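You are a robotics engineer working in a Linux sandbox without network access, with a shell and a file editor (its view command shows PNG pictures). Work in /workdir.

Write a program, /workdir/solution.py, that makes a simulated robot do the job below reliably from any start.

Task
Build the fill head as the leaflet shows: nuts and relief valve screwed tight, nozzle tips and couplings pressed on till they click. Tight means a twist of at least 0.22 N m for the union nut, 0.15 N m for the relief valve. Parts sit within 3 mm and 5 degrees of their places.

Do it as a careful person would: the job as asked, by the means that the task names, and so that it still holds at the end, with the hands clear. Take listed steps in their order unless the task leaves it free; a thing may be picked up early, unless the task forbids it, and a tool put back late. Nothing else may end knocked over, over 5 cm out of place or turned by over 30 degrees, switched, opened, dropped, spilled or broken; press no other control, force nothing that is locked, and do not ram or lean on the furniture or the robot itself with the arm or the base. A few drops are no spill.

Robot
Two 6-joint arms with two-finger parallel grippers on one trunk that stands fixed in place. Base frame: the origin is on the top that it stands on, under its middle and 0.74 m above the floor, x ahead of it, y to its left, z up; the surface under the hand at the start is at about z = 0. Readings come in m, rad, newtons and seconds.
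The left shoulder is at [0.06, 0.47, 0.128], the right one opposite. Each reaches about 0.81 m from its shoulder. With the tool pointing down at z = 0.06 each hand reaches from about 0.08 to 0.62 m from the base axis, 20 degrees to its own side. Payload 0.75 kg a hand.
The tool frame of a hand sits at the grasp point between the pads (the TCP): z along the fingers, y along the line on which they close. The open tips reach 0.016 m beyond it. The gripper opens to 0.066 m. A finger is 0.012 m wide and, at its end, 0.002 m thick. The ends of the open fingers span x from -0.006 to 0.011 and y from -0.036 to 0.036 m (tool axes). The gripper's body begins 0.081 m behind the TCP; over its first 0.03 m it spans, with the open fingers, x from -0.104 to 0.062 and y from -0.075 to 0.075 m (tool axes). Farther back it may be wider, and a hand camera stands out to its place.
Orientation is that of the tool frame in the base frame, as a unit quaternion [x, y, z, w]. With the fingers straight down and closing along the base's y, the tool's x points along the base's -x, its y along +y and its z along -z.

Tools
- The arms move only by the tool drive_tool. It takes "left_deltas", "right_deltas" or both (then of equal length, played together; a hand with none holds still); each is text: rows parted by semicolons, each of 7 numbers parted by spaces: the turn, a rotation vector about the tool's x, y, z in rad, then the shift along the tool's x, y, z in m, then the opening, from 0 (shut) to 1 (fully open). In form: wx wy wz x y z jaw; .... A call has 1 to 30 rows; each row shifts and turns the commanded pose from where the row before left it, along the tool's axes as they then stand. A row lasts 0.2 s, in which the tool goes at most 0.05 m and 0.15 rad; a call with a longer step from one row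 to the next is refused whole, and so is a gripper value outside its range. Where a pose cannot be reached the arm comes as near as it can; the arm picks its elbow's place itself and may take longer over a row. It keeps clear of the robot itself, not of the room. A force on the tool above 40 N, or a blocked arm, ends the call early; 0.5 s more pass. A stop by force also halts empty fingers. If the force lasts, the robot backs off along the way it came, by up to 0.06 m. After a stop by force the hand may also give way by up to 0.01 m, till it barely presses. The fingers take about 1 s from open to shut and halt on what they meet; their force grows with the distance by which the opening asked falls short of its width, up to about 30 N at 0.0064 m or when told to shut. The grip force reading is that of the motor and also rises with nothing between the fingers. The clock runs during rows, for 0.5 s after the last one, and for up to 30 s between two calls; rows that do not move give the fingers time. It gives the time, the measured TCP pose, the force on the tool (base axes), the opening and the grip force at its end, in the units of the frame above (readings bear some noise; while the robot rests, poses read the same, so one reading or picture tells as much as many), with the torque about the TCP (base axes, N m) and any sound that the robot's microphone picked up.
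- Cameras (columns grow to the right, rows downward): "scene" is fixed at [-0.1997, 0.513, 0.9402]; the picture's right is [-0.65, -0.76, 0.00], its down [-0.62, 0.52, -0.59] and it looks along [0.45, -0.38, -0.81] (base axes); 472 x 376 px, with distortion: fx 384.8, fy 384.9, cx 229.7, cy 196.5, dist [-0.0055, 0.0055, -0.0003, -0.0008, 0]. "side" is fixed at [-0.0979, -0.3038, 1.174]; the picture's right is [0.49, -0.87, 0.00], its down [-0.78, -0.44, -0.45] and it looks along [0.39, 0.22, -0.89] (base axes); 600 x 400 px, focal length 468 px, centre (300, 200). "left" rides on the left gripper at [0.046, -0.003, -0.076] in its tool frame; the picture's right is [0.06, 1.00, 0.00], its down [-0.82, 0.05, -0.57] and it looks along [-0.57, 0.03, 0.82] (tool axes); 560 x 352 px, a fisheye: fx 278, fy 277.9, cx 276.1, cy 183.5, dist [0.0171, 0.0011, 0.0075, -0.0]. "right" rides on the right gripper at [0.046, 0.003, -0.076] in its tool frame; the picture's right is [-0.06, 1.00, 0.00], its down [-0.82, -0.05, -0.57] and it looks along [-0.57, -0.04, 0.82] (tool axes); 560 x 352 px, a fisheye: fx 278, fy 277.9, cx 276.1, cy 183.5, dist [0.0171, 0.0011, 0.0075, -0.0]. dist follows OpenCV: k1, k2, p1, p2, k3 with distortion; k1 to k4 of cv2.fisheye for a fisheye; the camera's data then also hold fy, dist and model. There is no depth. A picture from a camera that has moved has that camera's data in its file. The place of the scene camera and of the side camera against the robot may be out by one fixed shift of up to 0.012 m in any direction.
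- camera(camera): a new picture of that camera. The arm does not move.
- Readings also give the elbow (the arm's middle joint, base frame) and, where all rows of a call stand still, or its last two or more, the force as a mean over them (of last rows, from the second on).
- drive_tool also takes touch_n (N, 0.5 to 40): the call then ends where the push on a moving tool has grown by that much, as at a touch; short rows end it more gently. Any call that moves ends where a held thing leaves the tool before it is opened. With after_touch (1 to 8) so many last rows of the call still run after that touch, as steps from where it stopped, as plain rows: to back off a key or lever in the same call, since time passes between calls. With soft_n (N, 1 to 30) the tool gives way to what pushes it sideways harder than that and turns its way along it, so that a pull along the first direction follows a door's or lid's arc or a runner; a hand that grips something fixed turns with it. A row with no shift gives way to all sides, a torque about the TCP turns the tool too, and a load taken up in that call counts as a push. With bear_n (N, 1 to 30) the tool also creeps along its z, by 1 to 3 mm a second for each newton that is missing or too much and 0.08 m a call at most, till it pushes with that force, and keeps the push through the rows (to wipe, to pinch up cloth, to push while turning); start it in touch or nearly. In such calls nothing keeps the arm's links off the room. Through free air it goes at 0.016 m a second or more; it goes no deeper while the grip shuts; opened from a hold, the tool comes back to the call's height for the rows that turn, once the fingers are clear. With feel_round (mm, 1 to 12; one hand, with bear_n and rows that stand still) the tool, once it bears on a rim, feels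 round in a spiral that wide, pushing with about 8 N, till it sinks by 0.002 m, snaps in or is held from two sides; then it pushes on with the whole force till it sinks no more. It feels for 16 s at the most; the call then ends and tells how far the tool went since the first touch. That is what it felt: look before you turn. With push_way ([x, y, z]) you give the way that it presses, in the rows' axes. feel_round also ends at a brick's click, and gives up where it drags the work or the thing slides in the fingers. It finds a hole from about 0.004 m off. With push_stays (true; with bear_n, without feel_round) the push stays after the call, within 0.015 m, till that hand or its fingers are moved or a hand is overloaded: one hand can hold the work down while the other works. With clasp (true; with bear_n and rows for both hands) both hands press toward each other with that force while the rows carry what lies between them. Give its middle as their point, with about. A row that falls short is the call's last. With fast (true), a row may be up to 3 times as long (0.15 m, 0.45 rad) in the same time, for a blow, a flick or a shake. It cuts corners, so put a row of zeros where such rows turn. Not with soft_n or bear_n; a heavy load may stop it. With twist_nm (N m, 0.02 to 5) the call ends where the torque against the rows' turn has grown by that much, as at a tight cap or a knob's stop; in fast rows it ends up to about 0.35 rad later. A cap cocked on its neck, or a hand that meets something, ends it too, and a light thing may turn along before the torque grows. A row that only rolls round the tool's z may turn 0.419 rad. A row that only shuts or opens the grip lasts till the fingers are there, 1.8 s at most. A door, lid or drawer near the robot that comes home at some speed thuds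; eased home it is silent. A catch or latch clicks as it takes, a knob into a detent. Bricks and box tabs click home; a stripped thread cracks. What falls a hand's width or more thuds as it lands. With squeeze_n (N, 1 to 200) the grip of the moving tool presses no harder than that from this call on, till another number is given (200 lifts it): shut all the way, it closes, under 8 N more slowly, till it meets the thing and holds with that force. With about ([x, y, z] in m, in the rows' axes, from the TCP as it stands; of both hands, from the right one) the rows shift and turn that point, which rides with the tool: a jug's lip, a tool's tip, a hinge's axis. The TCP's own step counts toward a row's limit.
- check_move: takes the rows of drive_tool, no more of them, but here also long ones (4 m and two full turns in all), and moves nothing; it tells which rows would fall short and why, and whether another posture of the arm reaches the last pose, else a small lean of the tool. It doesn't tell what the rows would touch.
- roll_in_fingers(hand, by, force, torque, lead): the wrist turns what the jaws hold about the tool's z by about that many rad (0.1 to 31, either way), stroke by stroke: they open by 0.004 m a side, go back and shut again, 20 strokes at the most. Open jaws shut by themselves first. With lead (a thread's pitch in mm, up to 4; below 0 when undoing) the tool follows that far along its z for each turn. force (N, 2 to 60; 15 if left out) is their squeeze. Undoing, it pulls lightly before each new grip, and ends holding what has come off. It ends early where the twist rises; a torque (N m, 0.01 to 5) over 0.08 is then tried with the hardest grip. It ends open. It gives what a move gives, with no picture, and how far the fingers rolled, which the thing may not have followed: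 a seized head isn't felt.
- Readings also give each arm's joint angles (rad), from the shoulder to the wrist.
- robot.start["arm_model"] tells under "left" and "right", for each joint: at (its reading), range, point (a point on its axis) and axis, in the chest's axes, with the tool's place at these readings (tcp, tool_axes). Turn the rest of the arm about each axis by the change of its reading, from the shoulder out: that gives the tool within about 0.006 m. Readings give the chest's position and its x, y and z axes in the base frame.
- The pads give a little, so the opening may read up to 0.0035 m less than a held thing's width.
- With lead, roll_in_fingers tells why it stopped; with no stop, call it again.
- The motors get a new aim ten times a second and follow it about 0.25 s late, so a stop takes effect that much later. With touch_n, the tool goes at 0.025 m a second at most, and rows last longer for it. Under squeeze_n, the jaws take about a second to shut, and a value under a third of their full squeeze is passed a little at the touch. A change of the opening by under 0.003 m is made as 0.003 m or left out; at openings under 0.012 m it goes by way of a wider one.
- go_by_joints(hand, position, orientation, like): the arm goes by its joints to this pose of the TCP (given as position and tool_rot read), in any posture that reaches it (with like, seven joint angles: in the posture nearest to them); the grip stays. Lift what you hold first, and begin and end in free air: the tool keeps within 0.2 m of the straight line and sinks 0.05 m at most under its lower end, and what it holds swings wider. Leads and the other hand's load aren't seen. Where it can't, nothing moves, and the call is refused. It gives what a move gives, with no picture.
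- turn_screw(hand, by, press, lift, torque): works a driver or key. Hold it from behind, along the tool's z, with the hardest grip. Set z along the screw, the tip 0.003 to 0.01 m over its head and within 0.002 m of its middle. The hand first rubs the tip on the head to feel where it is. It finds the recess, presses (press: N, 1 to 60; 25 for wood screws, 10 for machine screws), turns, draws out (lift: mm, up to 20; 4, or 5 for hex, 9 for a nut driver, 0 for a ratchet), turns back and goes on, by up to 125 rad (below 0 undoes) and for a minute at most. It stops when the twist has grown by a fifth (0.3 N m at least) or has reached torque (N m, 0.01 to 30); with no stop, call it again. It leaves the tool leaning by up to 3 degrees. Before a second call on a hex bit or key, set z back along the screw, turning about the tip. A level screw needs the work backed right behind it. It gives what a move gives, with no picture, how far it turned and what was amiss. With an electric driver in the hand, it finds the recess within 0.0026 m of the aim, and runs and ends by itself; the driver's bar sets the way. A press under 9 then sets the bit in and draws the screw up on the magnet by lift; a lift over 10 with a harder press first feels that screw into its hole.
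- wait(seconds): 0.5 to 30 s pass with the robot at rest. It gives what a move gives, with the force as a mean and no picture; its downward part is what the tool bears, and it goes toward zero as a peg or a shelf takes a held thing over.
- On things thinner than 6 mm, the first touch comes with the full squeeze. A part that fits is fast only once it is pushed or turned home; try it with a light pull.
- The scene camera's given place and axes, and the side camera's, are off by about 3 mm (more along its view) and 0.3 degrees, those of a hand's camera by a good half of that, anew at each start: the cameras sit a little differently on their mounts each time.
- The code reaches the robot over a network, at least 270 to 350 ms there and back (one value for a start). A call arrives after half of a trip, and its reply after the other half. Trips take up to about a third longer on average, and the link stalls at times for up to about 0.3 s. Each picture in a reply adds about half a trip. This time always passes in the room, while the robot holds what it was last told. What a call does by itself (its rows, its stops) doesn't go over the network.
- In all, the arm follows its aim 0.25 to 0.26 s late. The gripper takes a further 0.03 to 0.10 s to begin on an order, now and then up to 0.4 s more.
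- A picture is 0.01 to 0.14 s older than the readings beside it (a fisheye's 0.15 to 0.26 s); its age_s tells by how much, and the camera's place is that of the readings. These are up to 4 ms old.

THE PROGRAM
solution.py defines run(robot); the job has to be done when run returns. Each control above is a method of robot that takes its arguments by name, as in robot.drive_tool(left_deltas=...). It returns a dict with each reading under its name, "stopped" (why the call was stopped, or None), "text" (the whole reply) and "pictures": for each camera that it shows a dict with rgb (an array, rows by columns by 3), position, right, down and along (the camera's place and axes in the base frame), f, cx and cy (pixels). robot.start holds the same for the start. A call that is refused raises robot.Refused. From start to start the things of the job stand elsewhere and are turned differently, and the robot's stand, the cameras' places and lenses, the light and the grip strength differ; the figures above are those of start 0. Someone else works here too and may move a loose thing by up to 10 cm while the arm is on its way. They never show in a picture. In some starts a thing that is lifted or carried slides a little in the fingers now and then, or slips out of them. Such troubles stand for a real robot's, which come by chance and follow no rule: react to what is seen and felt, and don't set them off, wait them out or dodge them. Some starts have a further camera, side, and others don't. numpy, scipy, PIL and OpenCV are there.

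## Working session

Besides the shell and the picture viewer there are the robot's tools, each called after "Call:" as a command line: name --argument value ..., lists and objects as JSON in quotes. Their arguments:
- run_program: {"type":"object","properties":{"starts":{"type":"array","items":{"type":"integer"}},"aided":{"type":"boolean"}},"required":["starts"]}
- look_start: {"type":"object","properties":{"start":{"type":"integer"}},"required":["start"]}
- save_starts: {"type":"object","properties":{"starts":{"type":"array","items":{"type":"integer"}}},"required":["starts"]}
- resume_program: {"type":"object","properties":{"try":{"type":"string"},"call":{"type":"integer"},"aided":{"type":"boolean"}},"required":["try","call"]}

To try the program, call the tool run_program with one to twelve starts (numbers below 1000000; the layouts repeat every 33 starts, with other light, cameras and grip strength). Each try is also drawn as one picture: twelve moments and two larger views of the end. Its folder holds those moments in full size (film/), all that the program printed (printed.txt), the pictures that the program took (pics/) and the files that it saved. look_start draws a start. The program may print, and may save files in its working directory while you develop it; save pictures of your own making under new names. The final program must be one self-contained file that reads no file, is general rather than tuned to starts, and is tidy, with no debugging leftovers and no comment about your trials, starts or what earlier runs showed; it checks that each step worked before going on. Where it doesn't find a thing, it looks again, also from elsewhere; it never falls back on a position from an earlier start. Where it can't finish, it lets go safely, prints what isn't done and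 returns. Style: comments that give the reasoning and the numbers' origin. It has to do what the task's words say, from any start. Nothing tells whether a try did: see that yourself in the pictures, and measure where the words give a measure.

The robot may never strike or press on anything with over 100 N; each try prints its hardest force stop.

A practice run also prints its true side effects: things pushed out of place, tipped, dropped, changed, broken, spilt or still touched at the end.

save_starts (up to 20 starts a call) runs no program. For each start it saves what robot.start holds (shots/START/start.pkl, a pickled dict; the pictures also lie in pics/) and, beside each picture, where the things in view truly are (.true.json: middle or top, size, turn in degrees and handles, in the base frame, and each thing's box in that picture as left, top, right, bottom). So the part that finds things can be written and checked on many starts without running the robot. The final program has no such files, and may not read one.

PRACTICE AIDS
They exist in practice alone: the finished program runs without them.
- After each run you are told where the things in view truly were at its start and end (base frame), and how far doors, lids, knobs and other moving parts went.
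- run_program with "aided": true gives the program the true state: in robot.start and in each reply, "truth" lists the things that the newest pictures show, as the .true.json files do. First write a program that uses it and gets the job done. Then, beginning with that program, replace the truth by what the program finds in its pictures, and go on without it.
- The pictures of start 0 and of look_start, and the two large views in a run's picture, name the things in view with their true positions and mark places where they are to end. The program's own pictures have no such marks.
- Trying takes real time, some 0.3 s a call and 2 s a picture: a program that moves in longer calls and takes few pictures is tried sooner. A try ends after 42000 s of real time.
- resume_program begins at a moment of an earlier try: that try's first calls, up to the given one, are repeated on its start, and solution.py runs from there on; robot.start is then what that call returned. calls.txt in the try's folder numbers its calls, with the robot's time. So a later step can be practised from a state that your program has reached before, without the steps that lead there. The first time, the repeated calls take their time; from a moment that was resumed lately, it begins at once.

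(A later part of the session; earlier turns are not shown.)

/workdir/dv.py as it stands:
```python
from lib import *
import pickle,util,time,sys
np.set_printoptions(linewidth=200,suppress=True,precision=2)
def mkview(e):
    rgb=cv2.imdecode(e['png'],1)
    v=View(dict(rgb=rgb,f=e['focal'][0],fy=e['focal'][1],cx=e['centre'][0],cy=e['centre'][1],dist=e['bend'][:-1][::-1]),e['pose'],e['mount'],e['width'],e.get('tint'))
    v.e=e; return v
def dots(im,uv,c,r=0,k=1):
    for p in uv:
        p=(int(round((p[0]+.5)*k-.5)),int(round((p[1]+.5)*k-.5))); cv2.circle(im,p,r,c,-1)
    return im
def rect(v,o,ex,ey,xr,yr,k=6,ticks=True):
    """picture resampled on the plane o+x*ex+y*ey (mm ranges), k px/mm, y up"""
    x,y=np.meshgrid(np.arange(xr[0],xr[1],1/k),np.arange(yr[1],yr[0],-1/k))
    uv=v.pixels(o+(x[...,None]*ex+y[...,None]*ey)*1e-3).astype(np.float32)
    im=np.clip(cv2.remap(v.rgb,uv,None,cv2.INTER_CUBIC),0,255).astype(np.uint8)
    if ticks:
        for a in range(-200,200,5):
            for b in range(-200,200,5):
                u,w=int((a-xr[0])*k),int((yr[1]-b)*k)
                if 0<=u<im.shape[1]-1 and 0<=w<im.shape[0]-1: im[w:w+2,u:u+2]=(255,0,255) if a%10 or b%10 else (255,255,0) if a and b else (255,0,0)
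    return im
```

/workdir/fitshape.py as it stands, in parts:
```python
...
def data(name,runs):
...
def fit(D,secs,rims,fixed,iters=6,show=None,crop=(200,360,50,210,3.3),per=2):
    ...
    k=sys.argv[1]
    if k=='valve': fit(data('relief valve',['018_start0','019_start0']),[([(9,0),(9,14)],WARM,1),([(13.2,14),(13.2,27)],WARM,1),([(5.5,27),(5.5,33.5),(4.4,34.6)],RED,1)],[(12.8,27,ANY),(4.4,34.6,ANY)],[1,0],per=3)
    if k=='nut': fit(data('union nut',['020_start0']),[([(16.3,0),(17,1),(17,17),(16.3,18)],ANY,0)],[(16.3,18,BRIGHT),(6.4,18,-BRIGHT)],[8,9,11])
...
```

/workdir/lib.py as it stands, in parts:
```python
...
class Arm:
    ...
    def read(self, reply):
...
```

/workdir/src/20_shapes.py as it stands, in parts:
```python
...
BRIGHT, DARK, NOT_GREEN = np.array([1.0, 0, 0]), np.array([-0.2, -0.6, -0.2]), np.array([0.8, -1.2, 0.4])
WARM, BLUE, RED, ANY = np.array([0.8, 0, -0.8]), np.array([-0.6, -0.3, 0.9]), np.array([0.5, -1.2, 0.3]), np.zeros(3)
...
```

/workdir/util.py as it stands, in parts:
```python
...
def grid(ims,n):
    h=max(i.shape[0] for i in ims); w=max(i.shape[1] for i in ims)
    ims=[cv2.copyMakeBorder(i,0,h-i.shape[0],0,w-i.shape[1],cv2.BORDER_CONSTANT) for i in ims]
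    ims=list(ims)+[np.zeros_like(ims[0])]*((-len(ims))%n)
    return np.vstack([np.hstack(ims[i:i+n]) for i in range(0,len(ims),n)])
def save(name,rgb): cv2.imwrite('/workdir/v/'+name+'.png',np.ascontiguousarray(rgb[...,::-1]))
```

View /workdir/v/m.png

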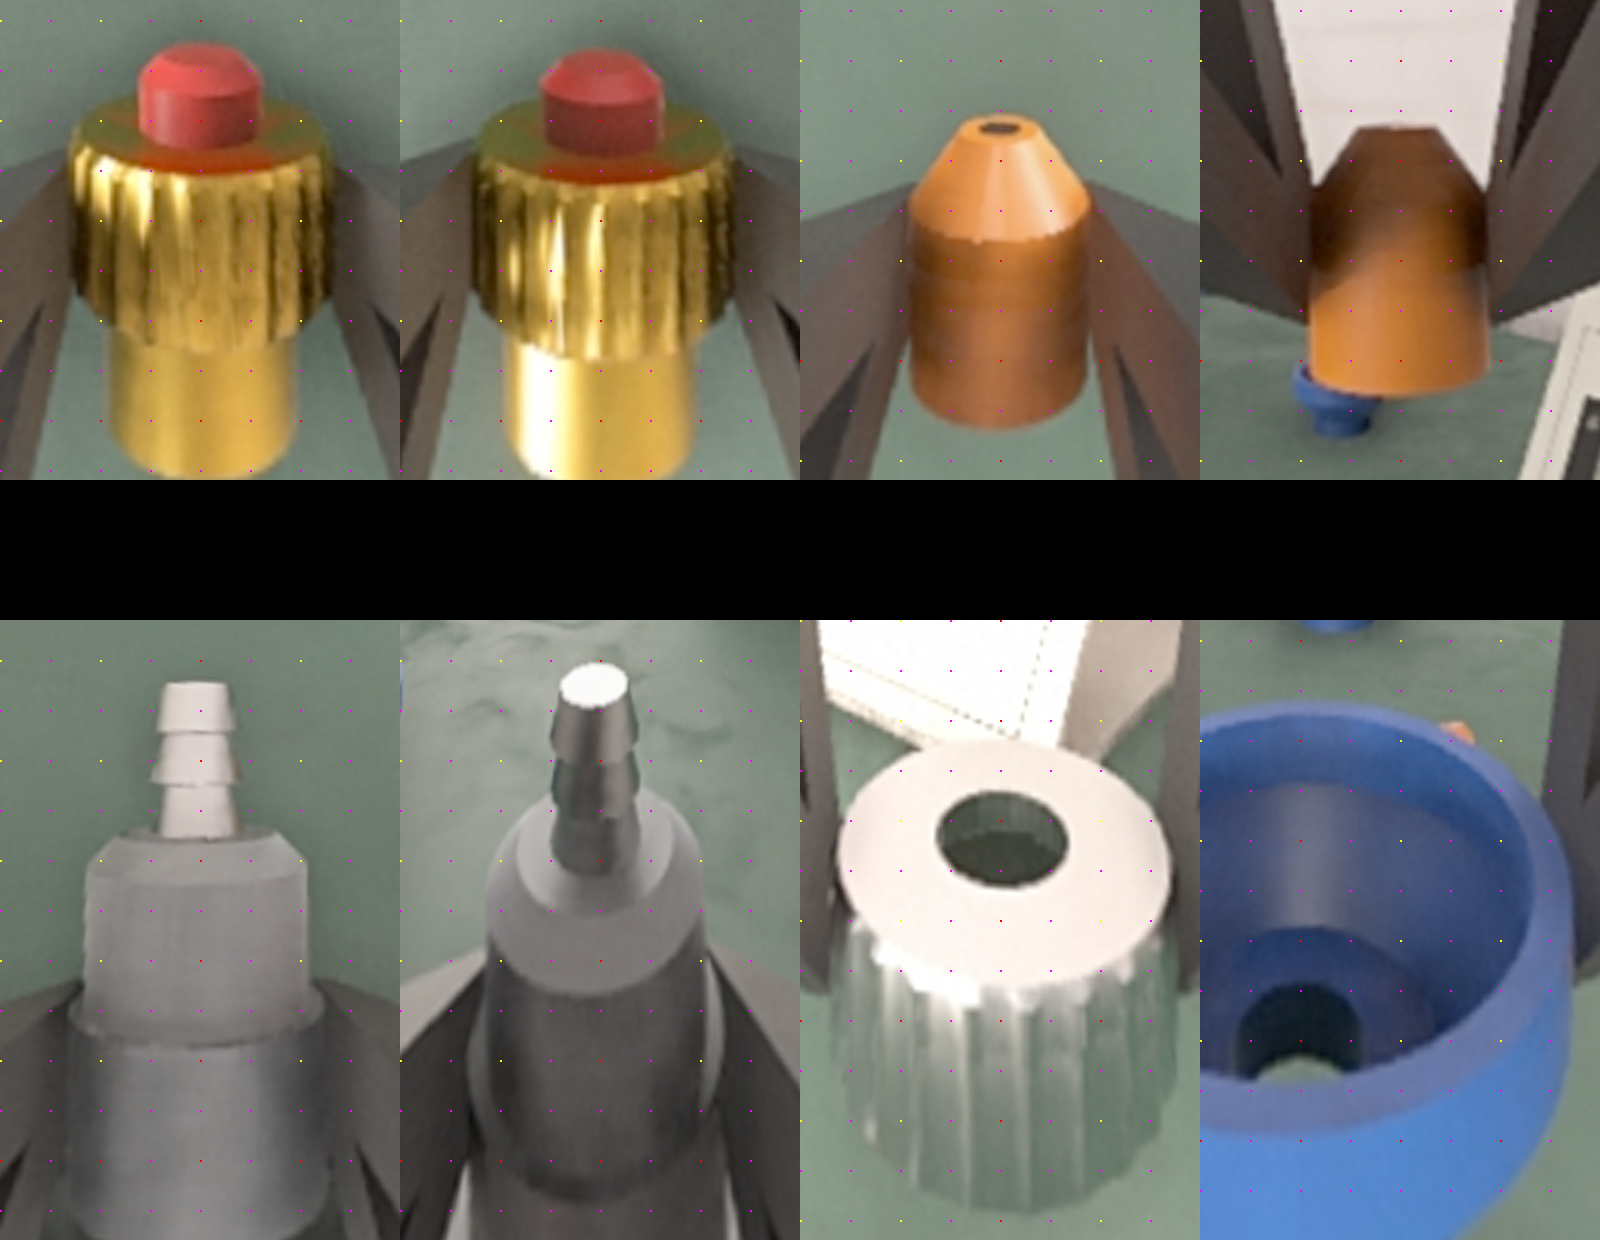

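```bash
cd /workdir && python - <<'E'
s=open('fitshape.py').read()
s=s[:s.index("    if k=='valve'")]+'''    if k=='valve': fit(data('relief valve',['018_start0','019_start0']),[([(9.3,0),(9.3,14)],WARM,1),([(13,14),(13,27.4)],WARM,1),([(6,28.1),(6,33),(4.3,35)],RED,1)],[(12.5,28,ANY)],[1,4,6,7],per=3)
    if k=='nut': fit(data('union nut',['020_start0']),[([(16.3,0),(17,1),(17,17),(16.3,18)],ANY,0)],[(16.5,18,BRIGHT),(6.6,18,-BRIGHT)],[9,11])
    if k=='tip': fit(data('nozzle tip',['020_start0']),[([(9,0),(9,16.3),(4.2,24)],WARM,1)],[(2.1,24.1,-BRIGHT)],[0,1,2],crop=(220,340,70,190,4.4))
    if k=='bell': fit(data('can bell',['020_start0']),[([(16,0),(16,9),(26,20),(26,30)],BLUE,1)],[(23,30.05,DARK)],[1,4,6],crop=(180,380,40,230,2.6))
    if k=='coupling': fit(data('coupling',['020_start0']),[([(13,0),(13,16)],ANY,1),([(11,16),(11,30),(8,33)],ANY,1),([(4.3,33.1),(3.3,38),(4.3,38.1),(3.3,43),(4.3,43.1),(3.3,48)],ANY,1)],[(3.3,48.05,ANY),(11,30,ANY)],[1,0],crop=(190,370,20,200,2.9))
'''
open('fitshape.py','w').write(s)
E
for k in valve coupling nut tip bell; do echo == $k; python fitshape.py $k; cp v/m.png v/m_$k.png; done; python - <<'E'
import cv2,numpy as np,util
a=[cv2.imread('/workdir/v/m_%s.png'%k) for k in('valve','coupling')]
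o=[a[0][:528,:528],a[0][528:1056,528:1056],a[0][528:1056,1056:]]+[a[1][522*i:522*i+522,522*j:522*j+522] for i,j in((0,0),(1,0),(1,2))]
util.save('m',util.grid(o,3)[...,::-1])
E
```

```text
== valve
[[9.3, -0.0], [9.17, 14.0]]
[[13.0, 14.08], [13.0, 27.4]]
[[6.16, 28.15], [6.29, 33.13], [4.0, 35.6]]
rims [[12.8, 28.08]]
{"('r', 0)": '321 0.69 21', '(0, 0)': '80 0.90 28', '(0, np.float64(0.5))': '44 0.80 17', '(1, 0)': '175 0.13 3', '(1, 1)': '196 0.76 13', '(1, np.float64(0.5))': '112 0.22 7', '(2, 0)': '88 0.49 8', '(2, 1)': '75 0.88 24', '(2, 2)': '34 1.00 20', '(2, np.float64(0.5))': '42 0.60 16', '(2, np.float64(1.5))': '16 1.00 23'}
 pad shift [ 0.94  0.02 -0.07] turn [0.   1.9  0.01]
 pad shift [-0.    0.04  0.84] turn [ 0.   -2.44  0.15]
 pad shift [-1.88  0.25  4.51] turn [-0.12  0.13 -0.12]
== coupling
[[13.0, -0.0], [12.61, 16.43]]
[[11.22, 16.69], [11.12, 30.1], [8.34, 33.06]]
[[4.66, 33.46], [3.33, 38.21], [4.53, 38.43], [3.25, 43.41], [4.39, 43.44], [3.46, 48.47]]
rims [[3.47, 48.47], [11.07, 30.22]]
{"('r', 0)": '70 0.61 32', "('r', 1)": '194 0.70 12', '(0, 0)': '160 0.73 15', '(0, 1)': '62 0.85 9', '(0, np.float64(0.5))': '120 0.41 6', '(1, 0)': '138 0.69 9', '(1, 1)': '96 0.79 13', '(1, 2)': '30 0.67 12', '(1, np.float64(0.5))': '96 0.88 17', '(1, np.float64(1.5))': '16 0.88 17', '(2, 0)': '70 0.66 10', '(2, 1)': '4 0.75 30', '(2, 2)': '34 0.65 20', '(2, 3)': '2 1.00 31', '(2, 4)': '38 0.63 21', '(2, 5)': '54 0.65 23', '(2, np.float64(0.5))': '20 0.30 21', '(2, np.float64(1.5))': '4 1.00 31', '(2, np.float64(2.5))': '24 0.33 26', '(2, np.float64(4.5))': '36 0.33 21'}
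 pad shift [-0.77 -0.34 -0.23] turn [ 0.   -4.76 -0.03]
 pad shift [-2.36 -0.24  2.43] turn [-0.49 -3.66 -0.91]
 pad shift [-1.64 -0.25  3.78] turn [-0.43 -2.55 -0.52]
== nut
[[16.3, 0.0], [17.0, 1.0], [17.0, 17.0], [16.3, 18.0]]
rims [[16.21, 18.0], [6.61, 18.0]]
{"('r', 0)": '384 0.77 40', "('r', 1)": '156 0.96 68'}
 pad shift [-0.07  0.13 -0.38] turn [-0.11 -1.57 -0.01]
 pad shift [-0.13  0.05  0.38] turn [ 0.38  0.11 -0.08]
 pad shift [-0.42  0.12 -0.15] turn [ 0.47 -0.47 -0.23]
== tip
[[9.0, -0.0], [9.0, 17.29], [3.93, 24.39]]
rims [[2.09, 24.34]]
{"('r', 0)": '96 0.83 45', '(0, 0)': '146 0.97 20', '(0, 1)': '106 0.71 17', '(0, 2)': '58 0.84 23', '(0, np.float64(0.5))': '176 0.32 3', '(0, np.float64(1.5))': '60 0.80 28'}
 pad shift [-1.58 -0.16  1.43] turn [-0.02  0.68  0.21]
 pad shift [-1.6  -0.16  1.83] turn [ 0.01 -0.34  0.05]
 pad shift [-0.69 -0.16  1.96] turn [-0.05 -0.16 -0.02]
 pad shift [-0.02 -0.22  1.59] turn [-0.73  2.38  0.92]
== bell
[[16.03, -0.0], [16.0, 9.0], [26.0, 19.97], [26.0, 30.0]]
rims [[22.69, 30.01]]
{"('r', 0)": '540 0.81 16', '(0, 0)': '46 1.00 29', '(0, 2)': '132 1.00 26', '(0, 3)': '518 0.99 17', '(0, np.float64(2.5))': '48 0.92 21'}
 pad shift [-0.7  -0.12  0.93] turn [-0.   0.7 -0. ]
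 pad shift [ 0.22 -0.12 -0.15] turn [ 0.02  0.46 -0.01]
 pad shift [-0.54 -0.14 -0.52] turn [0.32 0.97 0.16]
```

View /workdir/v/m.png

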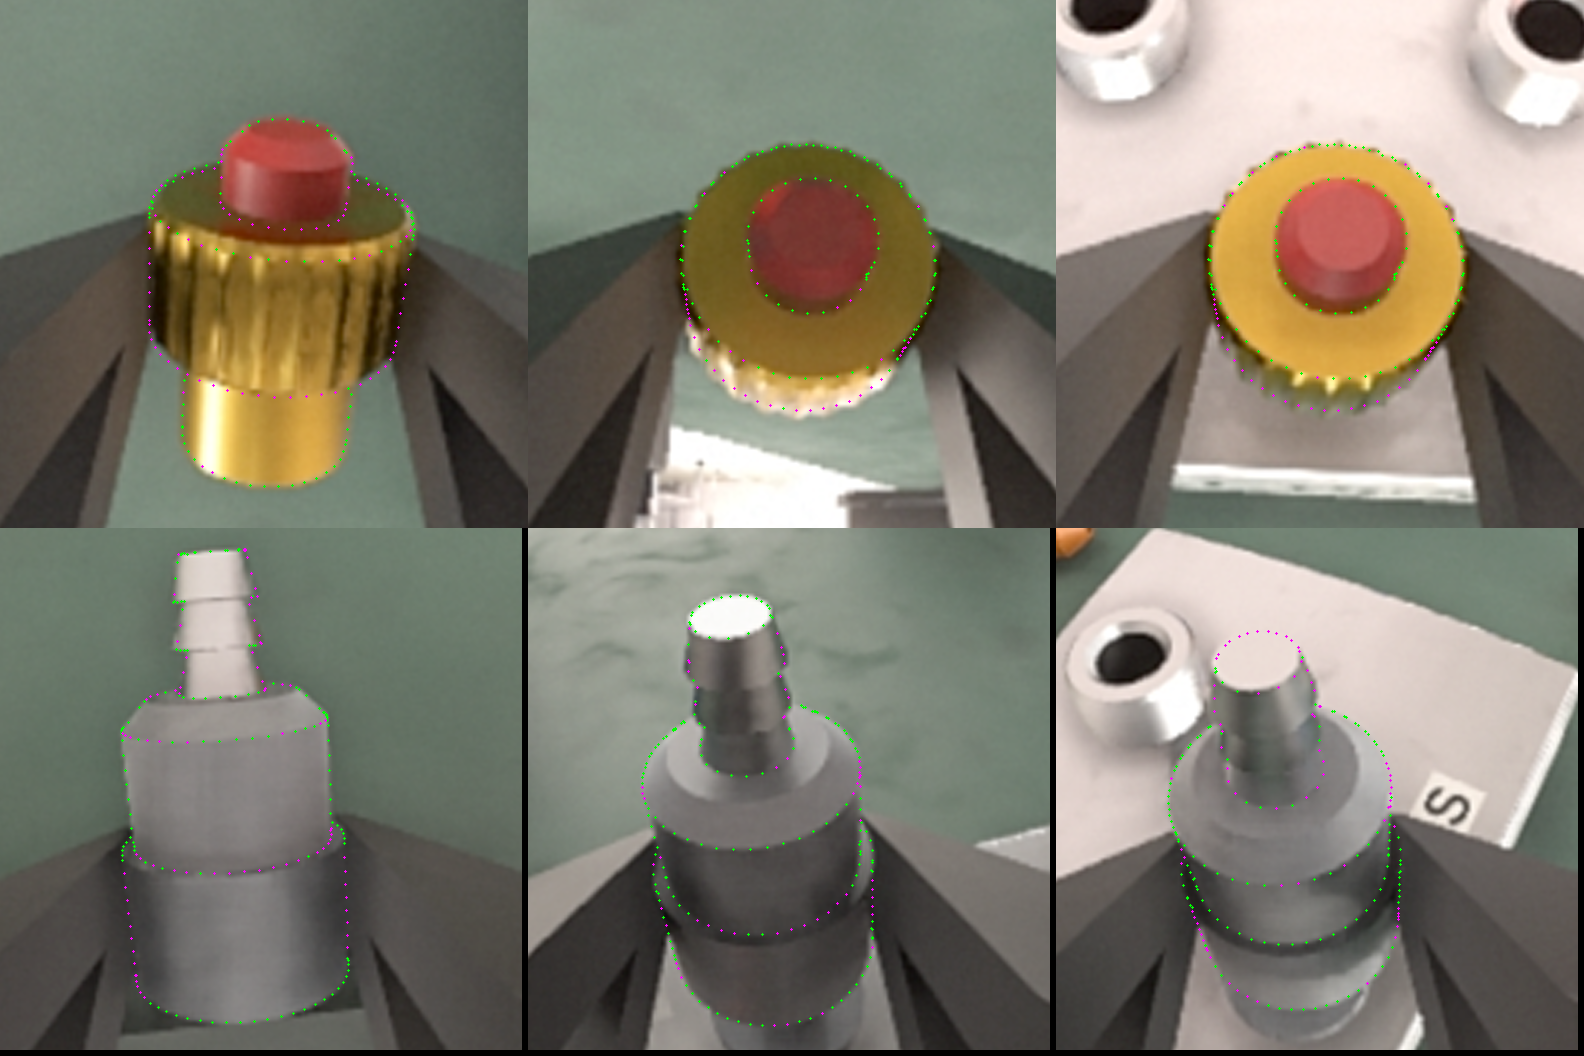

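```bash
cd /workdir && ls && wc -l src/*.py && cat build.sh
```

```text
D.pkl
__pycache__
a1.py
a10.py
a11.py
a12.py
a2.py
a3.py
a4.py
a5.py
a6.py
a7.py
a8.py
a9.py
base0.py
build.sh
dev.py
dv.py
fake.py
fitshape.py
kin0.py
lib.py
off.py
old_press.py
pics
poses.pkl
runs
shots
solution.py
src
start0
sv.py
t1.py
t2.py
t3.py
t4.py
t5.py
t6.py
t7.py
util.py
v
x_base.py
x_close.py
x_dev.py
x_e.py
x_h.py
x_survey.py
   93 src/10_geometry.py
  128 src/20_shapes.py
  126 src/25_things.py
  207 src/30_camera.py
  123 src/35_plan.py
  267 src/40_arm.py
   82 src/45_space.py
  167 src/50_cell.py
   81 src/55_grasps.py
   86 src/60_hands.py
 1360 total
#!/bin/bash
# usage: build.sh [experiment.py]  -> solution.py (src + experiment) and lib.py (src only)
cd /workdir
python - "$@" <<'PY'
import glob,sys
t="\n\n".join(open(f).read().strip("\n")+"\n" for f in sorted(glob.glob("src/*.py")))
open("lib.py","w").write(t)
for f in sys.argv[1:]: t+="\n\n"+open(f).read()
open("solution.py","w").write(t)
PY
python -m py_compile solution.py
```

```bash
cd /workdir && cat src/10_geometry.py src/20_shapes.py src/25_things.py
```

```text
from collections import namedtuple
from functools import lru_cache
from itertools import product

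import cv2
import numpy as np
from scipy.ndimage import binary_dilation, binary_erosion, binary_fill_holes
from scipy.spatial import ConvexHull
from scipy.spatial.transform import Rotation

X, Y, Z = np.eye(3)
MM = 0.001


# --------------------------------------------------------------------------
# Poses: 4 x 4 matrices. A twist is a turn (rad) followed by a shift (m).
# --------------------------------------------------------------------------

def rot_y(a):
    c, s = np.cos(a), np.sin(a)
    return np.array([[c, 0, s], [0, 1, 0], [-s, 0, c]])


def rot_z(a):
    c, s = np.cos(a), np.sin(a)
    return np.array([[c, -s, 0], [s, c, 0], [0, 0, 1]])


def frame(turn=None, at=(0, 0, 0)):
    T = np.eye(4)
    if turn is not None:
        T[:3, :3] = turn
    T[:3, 3] = at
    return T


def invert(T):
    return frame(T[:3, :3].T, -T[:3, :3].T @ T[:3, 3])


def apply(T, points):
    return np.asarray(points) @ T[:3, :3].T + T[:3, 3]


def shifted(T, by):
    return frame(at=by) @ T


def from_twist(x):
    return frame(cv2.Rodrigues(np.array(x[:3], float))[0], x[3:])


def to_twist(T):
    return np.r_[Rotation.from_matrix(T[:3, :3]).as_rotvec(), T[:3, 3]]


def carry_over(T):
    """The matrix that takes a small twist in T's own axes to one in its parent's."""
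    R, (x, y, z) = T[:3, :3], T[:3, 3]
    skew = np.array([[0, -z, y], [z, 0, -x], [-y, x, 0]])
    return np.block([[R, np.zeros((3, 3))], [skew @ R, R]])


def norm(v):
    return np.linalg.norm(v, axis=-1)


def unit(v):
    return v / (norm(v)[..., None] + 1e-12)


def angle_between(a, b):
    return np.arccos(np.clip(unit(a) @ unit(b), -1, 1))


def heading(v):
    return np.arctan2(v[1], v[0])


def wrap(a):
    return (a + np.pi) % (2 * np.pi) - np.pi


def along(axis, at):
    """A pose at this point with its z along this axis."""
    axis = unit(np.asarray(axis, float))
    return frame(rot_z(heading(axis)) @ rot_y(np.arccos(np.clip(axis[2], -1, 1))), at)


def spread(*sigmas):
    return np.diag(np.square(sigmas))


# --------------------------------------------------------------------------
# Shapes. All sizes are measured from hand camera pictures, in mm.
# --------------------------------------------------------------------------

# An edge shows best in one mix of red, green and blue, higher on its inner side.
# Steel takes the look of what it mirrors, so there any change of colour counts.
BRIGHT, DARK, NOT_GREEN = np.array([1.0, 0, 0]), np.array([-0.2, -0.6, -0.2]), np.array([0.8, -1.2, 0.4])
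WARM, BLUE, RED, ANY = np.array([0.8, 0, -0.8]), np.array([-0.6, -0.3, 0.9]), np.array([0.5, -1.2, 0.3]), np.zeros(3)


def edge(points, tangents, outward, colour):
    """Edge samples as rows: point, tangent, a direction to the outer side, colour mix."""
    return np.hstack(np.broadcast_arrays(points, tangents, outward, colour))


def line_edge(a, b, outward, colour, step=4 * MM):
    a, b = np.asarray(a, float), np.asarray(b, float)
    count = max(2, int(norm(b - a) / step))
    s = (np.arange(count)[:, None] + 0.5) / count
    return edge(a + s * (b - a), unit(b - a), np.asarray(outward, float), colour)


def circle_edge(centre, radius, colour, count=20):
    a = np.arange(count) * 2 * np.pi / count
    radial = np.c_[np.cos(a), np.sin(a), 0 * a]
    return edge(centre + radius * radial, np.cross(Z, radial), radial, colour)


def moved_edges(T, edges):
    R = T[:3, :3].T
    return np.c_[apply(T, edges[:, :3]), edges[:, 3:6] @ R, edges[:, 6:9] @ R, edges[:, 9:]]


class Turned:
    """A solid of revolution about z, from its profile of (radius, height) pairs."""

    def __init__(self, profile, colour=ANY):
        self.profile = np.array(profile, float) * MM
        self.colour = colour
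        self.radius = self.profile[:, 0].max()
        self.length = self.profile[-1, 1]
        pairs = np.c_[self.profile[:-1], self.profile[1:]]
        self.cones = pairs[pairs[:, 3] > pairs[:, 1]]
        self.pieces = [np.vstack([circle_edge(z * Z, r, ANY)[:, :3] for r, z in cone.reshape(2, 2)]) for cone in self.cones]
        rings = [a + s * (b - a) for a, b in zip(self.profile, self.profile[1:])
                 for s in np.linspace(0, 1, 2 + int(norm(b - a) / (8 * MM)))]
        self.skin = np.vstack([circle_edge(z * Z, r, ANY, 8 + int(r / (2 * MM)))[:, :3]
                               for r, z in np.unique(np.round(rings, 5), axis=0)])

    def blocks(self, eye, points, grow=0.0):
        """Which of the lines of sight from the eye to the points pass through the solid."""
        d = (points - eye)[:, None]
        r0, z0, r1, z1 = self.cones.T
        dz = np.where(abs(d[..., 2]) < 1e-9, 1e-9, d[..., 2])
        ends = np.array([z0 - grow - eye[2], z1 + grow - eye[2]])[:, None] / dz
        first, last = np.maximum(ends.min(0), 0), np.minimum(ends.max(0), 1)
        slope = (r1 - r0) / (z1 - z0 + 2 * grow)
        r_eye = r0 + grow + slope * (eye[2] - z0 + grow)
        a = (d[..., :2] ** 2).sum(-1) - (slope * dz) ** 2
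        b = d[..., :2] @ eye[:2] - r_eye * slope * dz
        c = eye[:2] @ eye[:2] - r_eye ** 2
        t = np.array([first, last, np.clip(-b / np.maximum(a, 1e-12), first, last)])
        return ((first < last) & ((a * t * t + 2 * b * t + c).min(0) < 0)).any(1)

    def outline(self, eye, step=2 * MM):
        """The edge samples on the silhouette, as seen from the eye."""
        found = [circle_edge(z * Z, r, self.colour, max(10, int(2 * np.pi * r / step))) for r, z in self.profile]
        for r0, z0, r1, z1 in self.cones:
            cosine = (r0 + (r1 - r0) / (z1 - z0) * (eye[2] - z0)) / (norm(eye[:2]) + 1e-9)
            for side in (-1, 1) if abs(cosine) < 1 else ():
                radial = rot_z(heading(eye) + side * np.arccos(cosine)) @ X
                found.append(line_edge(r0 * radial + z0 * Z, r1 * radial + z1 * Z, radial, self.colour, step))
        found = np.vstack(found)
        sight = found[:, :3] - eye
        normal = unit(np.cross(sight, found[:, 3:6]))
        hit = [self.blocks(eye, eye + 2 * (sight + side * 0.15 * MM * normal)) for side in (1, -1)]
        found[:, 6:9] = np.where(hit[0][:, None], -normal, normal)
        return found[hit[0] != hit[1]]

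    def distance(self, points):
        """How far the points lie outside the solid; below zero inside."""
        r0, z0, r1, z1 = self.cones.T
        z = points[:, 2:]
        out = norm(points[:, :2])[:, None] - (r0 + (r1 - r0) * np.clip((z - z0) / (z1 - z0), 0, 1))
        up = np.maximum(z0 - z, z - z1)
        return (np.hypot(np.maximum(out, 0), np.maximum(up, 0)) + np.minimum(np.maximum(out, up), 0)).min(1)


class Box:
    def __init__(self, low, high):
        self.low, self.high = np.array(low) * MM, np.array(high) * MM
        self.corners = np.array(list(product(*zip(self.low, self.high))))
        self.pieces = [self.corners]
        grid = np.array(list(product(*(np.linspace(a, b, 2 + int((b - a) / (12 * MM)))
                                       for a, b in zip(self.low, self.high)))))
        self.skin = grid[self.distance(grid) > -0.1 * MM]

    def blocks(self, eye, points, grow=0.0):
        d = points - eye
        ends = (np.array([self.low - grow, self.high + grow]) - eye)[:, None] / np.where(abs(d) < 1e-9, 1e-9, d)
        return np.maximum(ends.min(0).max(1), 0) < np.minimum(ends.max(0).min(1), 1)

    def distance(self, points):
        out = np.maximum(self.low - points, points - self.high)
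        return norm(np.maximum(out, 0)) + np.minimum(out.max(1), 0)


class Hull:
    """The convex body round some corners."""

    def __init__(self, corners):
        hull = ConvexHull(corners)
        self.corners = corners[hull.vertices]
        self.planes = np.unique(np.round(hull.equations, 5), axis=0)
        self.low, self.high = corners.min(0), corners.max(0)

    def blocks(self, eye, points, grow=0.0):
        rate, outside = (points - eye) @ self.planes[:, :3].T, self.planes[:, :3] @ eye + self.planes[:, 3] - grow
        crossing = -outside / np.where(abs(rate) < 1e-9, 1e-9, rate)
        return np.where(rate < 0, crossing, 0).max(1, initial=0) < np.where(rate >= 0, crossing, 1).min(1, initial=1)

    def gap(self, points, far):
        """The least distance of the points from the body, if that is less than far."""
        points = points[((points > self.low - far) & (points < self.high + far)).all(1)]
        if not len(points):
            return far
        beyond_box = np.maximum(self.low - points, points - self.high).max(1)
        return min(far, np.maximum((points @ self.planes[:, :3].T + self.planes[:, 3]).max(1), beyond_box).min())
# --------------------------------------------------------------------------
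# The things of the job. A part's z runs along its axis, from the end that
# goes on first. The manifold's origin is on the table, under its middle.
# --------------------------------------------------------------------------

PLATE_TOP = 43 * MM
PLATE = Box((-50, -150, 15), (50, 150, 43))
BRACKETS = Box((-50, -178, 0), (50, 178, 15))
PORT_PLACES = [np.array([22, y, 43]) * MM for y in (105, 35, -35, -105)]
BEER_PLACE, STUD_PLACE, GAS_PLACE = (np.array([-29, y, 43]) * MM for y in (70, 0, -70))
PORT = Turned([(12, 0), (12, 14)])
STUD = Turned([(10, 0), (10, 4), (5, 4), (5, 15.5)], WARM)
COLLAR = Turned([(11.3, 0), (11.3, 5)], DARK)
POST = Turned([(11.3, 0), (11.3, 5), (6.5, 5), (6.5, 20.5)])
RACK = Box((-96, -32.5, 0), (96, 32.5, 20.5))
# The leaflet leans back by about 30 degrees on a flat foot; its origin is the middle of its lower edge.
LEAFLET, LEAFLET_FOOT, LEAFLET_LEAN = Box((0, -220, 0), (4, 220, 310)), Box((0, -220, 0), (190, 220, 4)), 0.49
RACK_PLACES = [np.array([x, 0, 10]) * MM for x in (-67.5, -22.5, 22.5, 67.5)]


class Kind(Turned):
    """A sort of part.

    rests are the angles of its axis from upright at which it can lie, and waist is the height
    (mm) on its axis at which it is gripped.
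    """

    def __init__(self, name, profile, colour, hue, rests, waist):
        super().__init__(profile, colour)
        self.name, self.hue, self.rests, self.waist = name, hue, np.radians(rests), waist * MM
        self.girth = 2 * np.interp(self.waist, *self.profile.T[::-1])

    def resting(self, rest, yaw, middle):
        """Its pose on the table, with the middle of its axis over this point."""
        turn = rot_z(yaw) @ rot_y(rest)
        radius, height = self.profile.T
        lowest = (height * np.cos(rest) - radius * np.sin(rest)).min()
        return frame(turn, np.r_[middle[:2] - turn[:2, 2] * self.length / 2, -lowest])

    def edges(self, eye):
        if self is not NUT:
            return self.outline(eye)
        # The knurl mirrors the table and can't be told from it; the end faces shine.
        z = self.length * (eye[2] > self.length / 2) * Z
        return np.vstack([circle_edge(z, 16.3 * MM, BRIGHT, 40), circle_edge(z, (6.25 if z[2] else 12) * MM, DARK)])


TUBE = Kind("fill tube", [(5, 0), (6, 1), (6, 10), (10.5, 10), (10.5, 12.5), (6, 12.5), (6, 100), (4.7, 100),
                          (4.7, 111), (3.5, 112)], ANY, "grey", [93], 88)
NUT = Kind("union nut", [(17, 0), (17, 18)], ANY, "grey", [0, 180], 12)
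BELL = Kind("can bell", [(16, 0), (16, 9), (26, 20), (26, 30)], BLUE, "blue", [0, 63.4, 180], 25)
TIP = Kind("nozzle tip", [(9, 0), (9, 16.3), (4.2, 24)], WARM, "orange", [90, 0], 10)
VALVE = Kind("relief valve", [(9, 0), (9, 14), (13, 14), (13, 26.5), (6, 26.5), (6, 35)], WARM, "brass", [90, 0], 20)
COUPLING = Kind("coupling", [(12.4, 0), (12.4, 16.5), (10.5, 16.5), (10.5, 30), (6.5, 33), (3.2, 33), (3.2, 48.5)],
                ANY, "grey", [90, 0], 11)
KINDS = TUBE, NUT, BELL, TIP, VALVE, COUPLING


def block_edges(box, eye):
    """The outline of a bright block on the dark table."""
    found = []
    for across, lengthwise in ((X, Y), (Y, X), (-X, Y), (-Y, X)):
        half, out = box.high @ lengthwise * lengthwise, abs(box.high @ across)
        # A side face that shows may look like the top or mirror the table, so either of its
        # edges may be the clear one; seen at a graze the two can't be told apart.
        graze = (eye @ across - out) / eye[2]
        heights = [box.high[2]] if graze < 0.01 else [] if graze < 0.12 else [box.high[2], box.low[2]]
        if box is PLATE and lengthwise is X:
            heights = [box.high[2]]     # black brackets cover the plate's ends
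        for z in heights:
            middle = out * across + z * Z
            found.append(line_edge(middle - half, middle + half, across, BRIGHT, 5 * MM))
    return np.vstack(found)


def manifold_edges(eye):
    """The plate's outline, the ports' dark holes and the black collar, in the manifold's axes."""
    found = [block_edges(PLATE, eye), moved_edges(frame(at=BEER_PLACE), COLLAR.outline(eye - BEER_PLACE, 3 * MM))]
    for place in PORT_PLACES:
        if unit(eye - place)[2] > 0.75:      # from lower down the hole's bright wall fills it
            found.append(circle_edge(place + 13 * MM * Z, 6.25 * MM, DARK, 16))
    return np.vstack(found)


class Body:
    """A shape at a pose in the room."""

    def __init__(self, shape, pose):
        self.shape, self.pose = shape, pose

    def blocks(self, eye, points, grow=0.0):
        back = invert(self.pose)
        return self.shape.blocks(apply(back, eye), apply(back, points), grow)

    def distance(self, points):
        return self.shape.distance(apply(invert(self.pose), points))

    def pieces(self):
        return [apply(self.pose, piece) for piece in self.shape.pieces]

    def skin(self):
        return apply(self.pose, self.shape.skin)


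class Part(Body):
    """state is loose, racked, held or fitted. shade is its brightness against the table's."""

    def __init__(self, kind, pose, state="loose", shade=1.0):
        super().__init__(kind, pose)
        self.state, self.shade = state, shade

    def middle(self):
        return apply(self.pose, self.shape.length / 2 * Z)


def unhidden(edges_from, pose, bodies, grow=1.5 * MM):
    """The edges of a model at this pose, less those behind or right beside these bodies."""
    def visible(eye):
        edges = edges_from(eye)
        eye, points = apply(pose, eye), apply(pose, edges[:, :3])
        points = points + unit(eye - points) * 3 * grow
        hidden = np.zeros(len(edges), bool)
        for body in bodies:
            hidden |= body.blocks(eye, points, grow)
        return edges[~hidden]
    return visible
```

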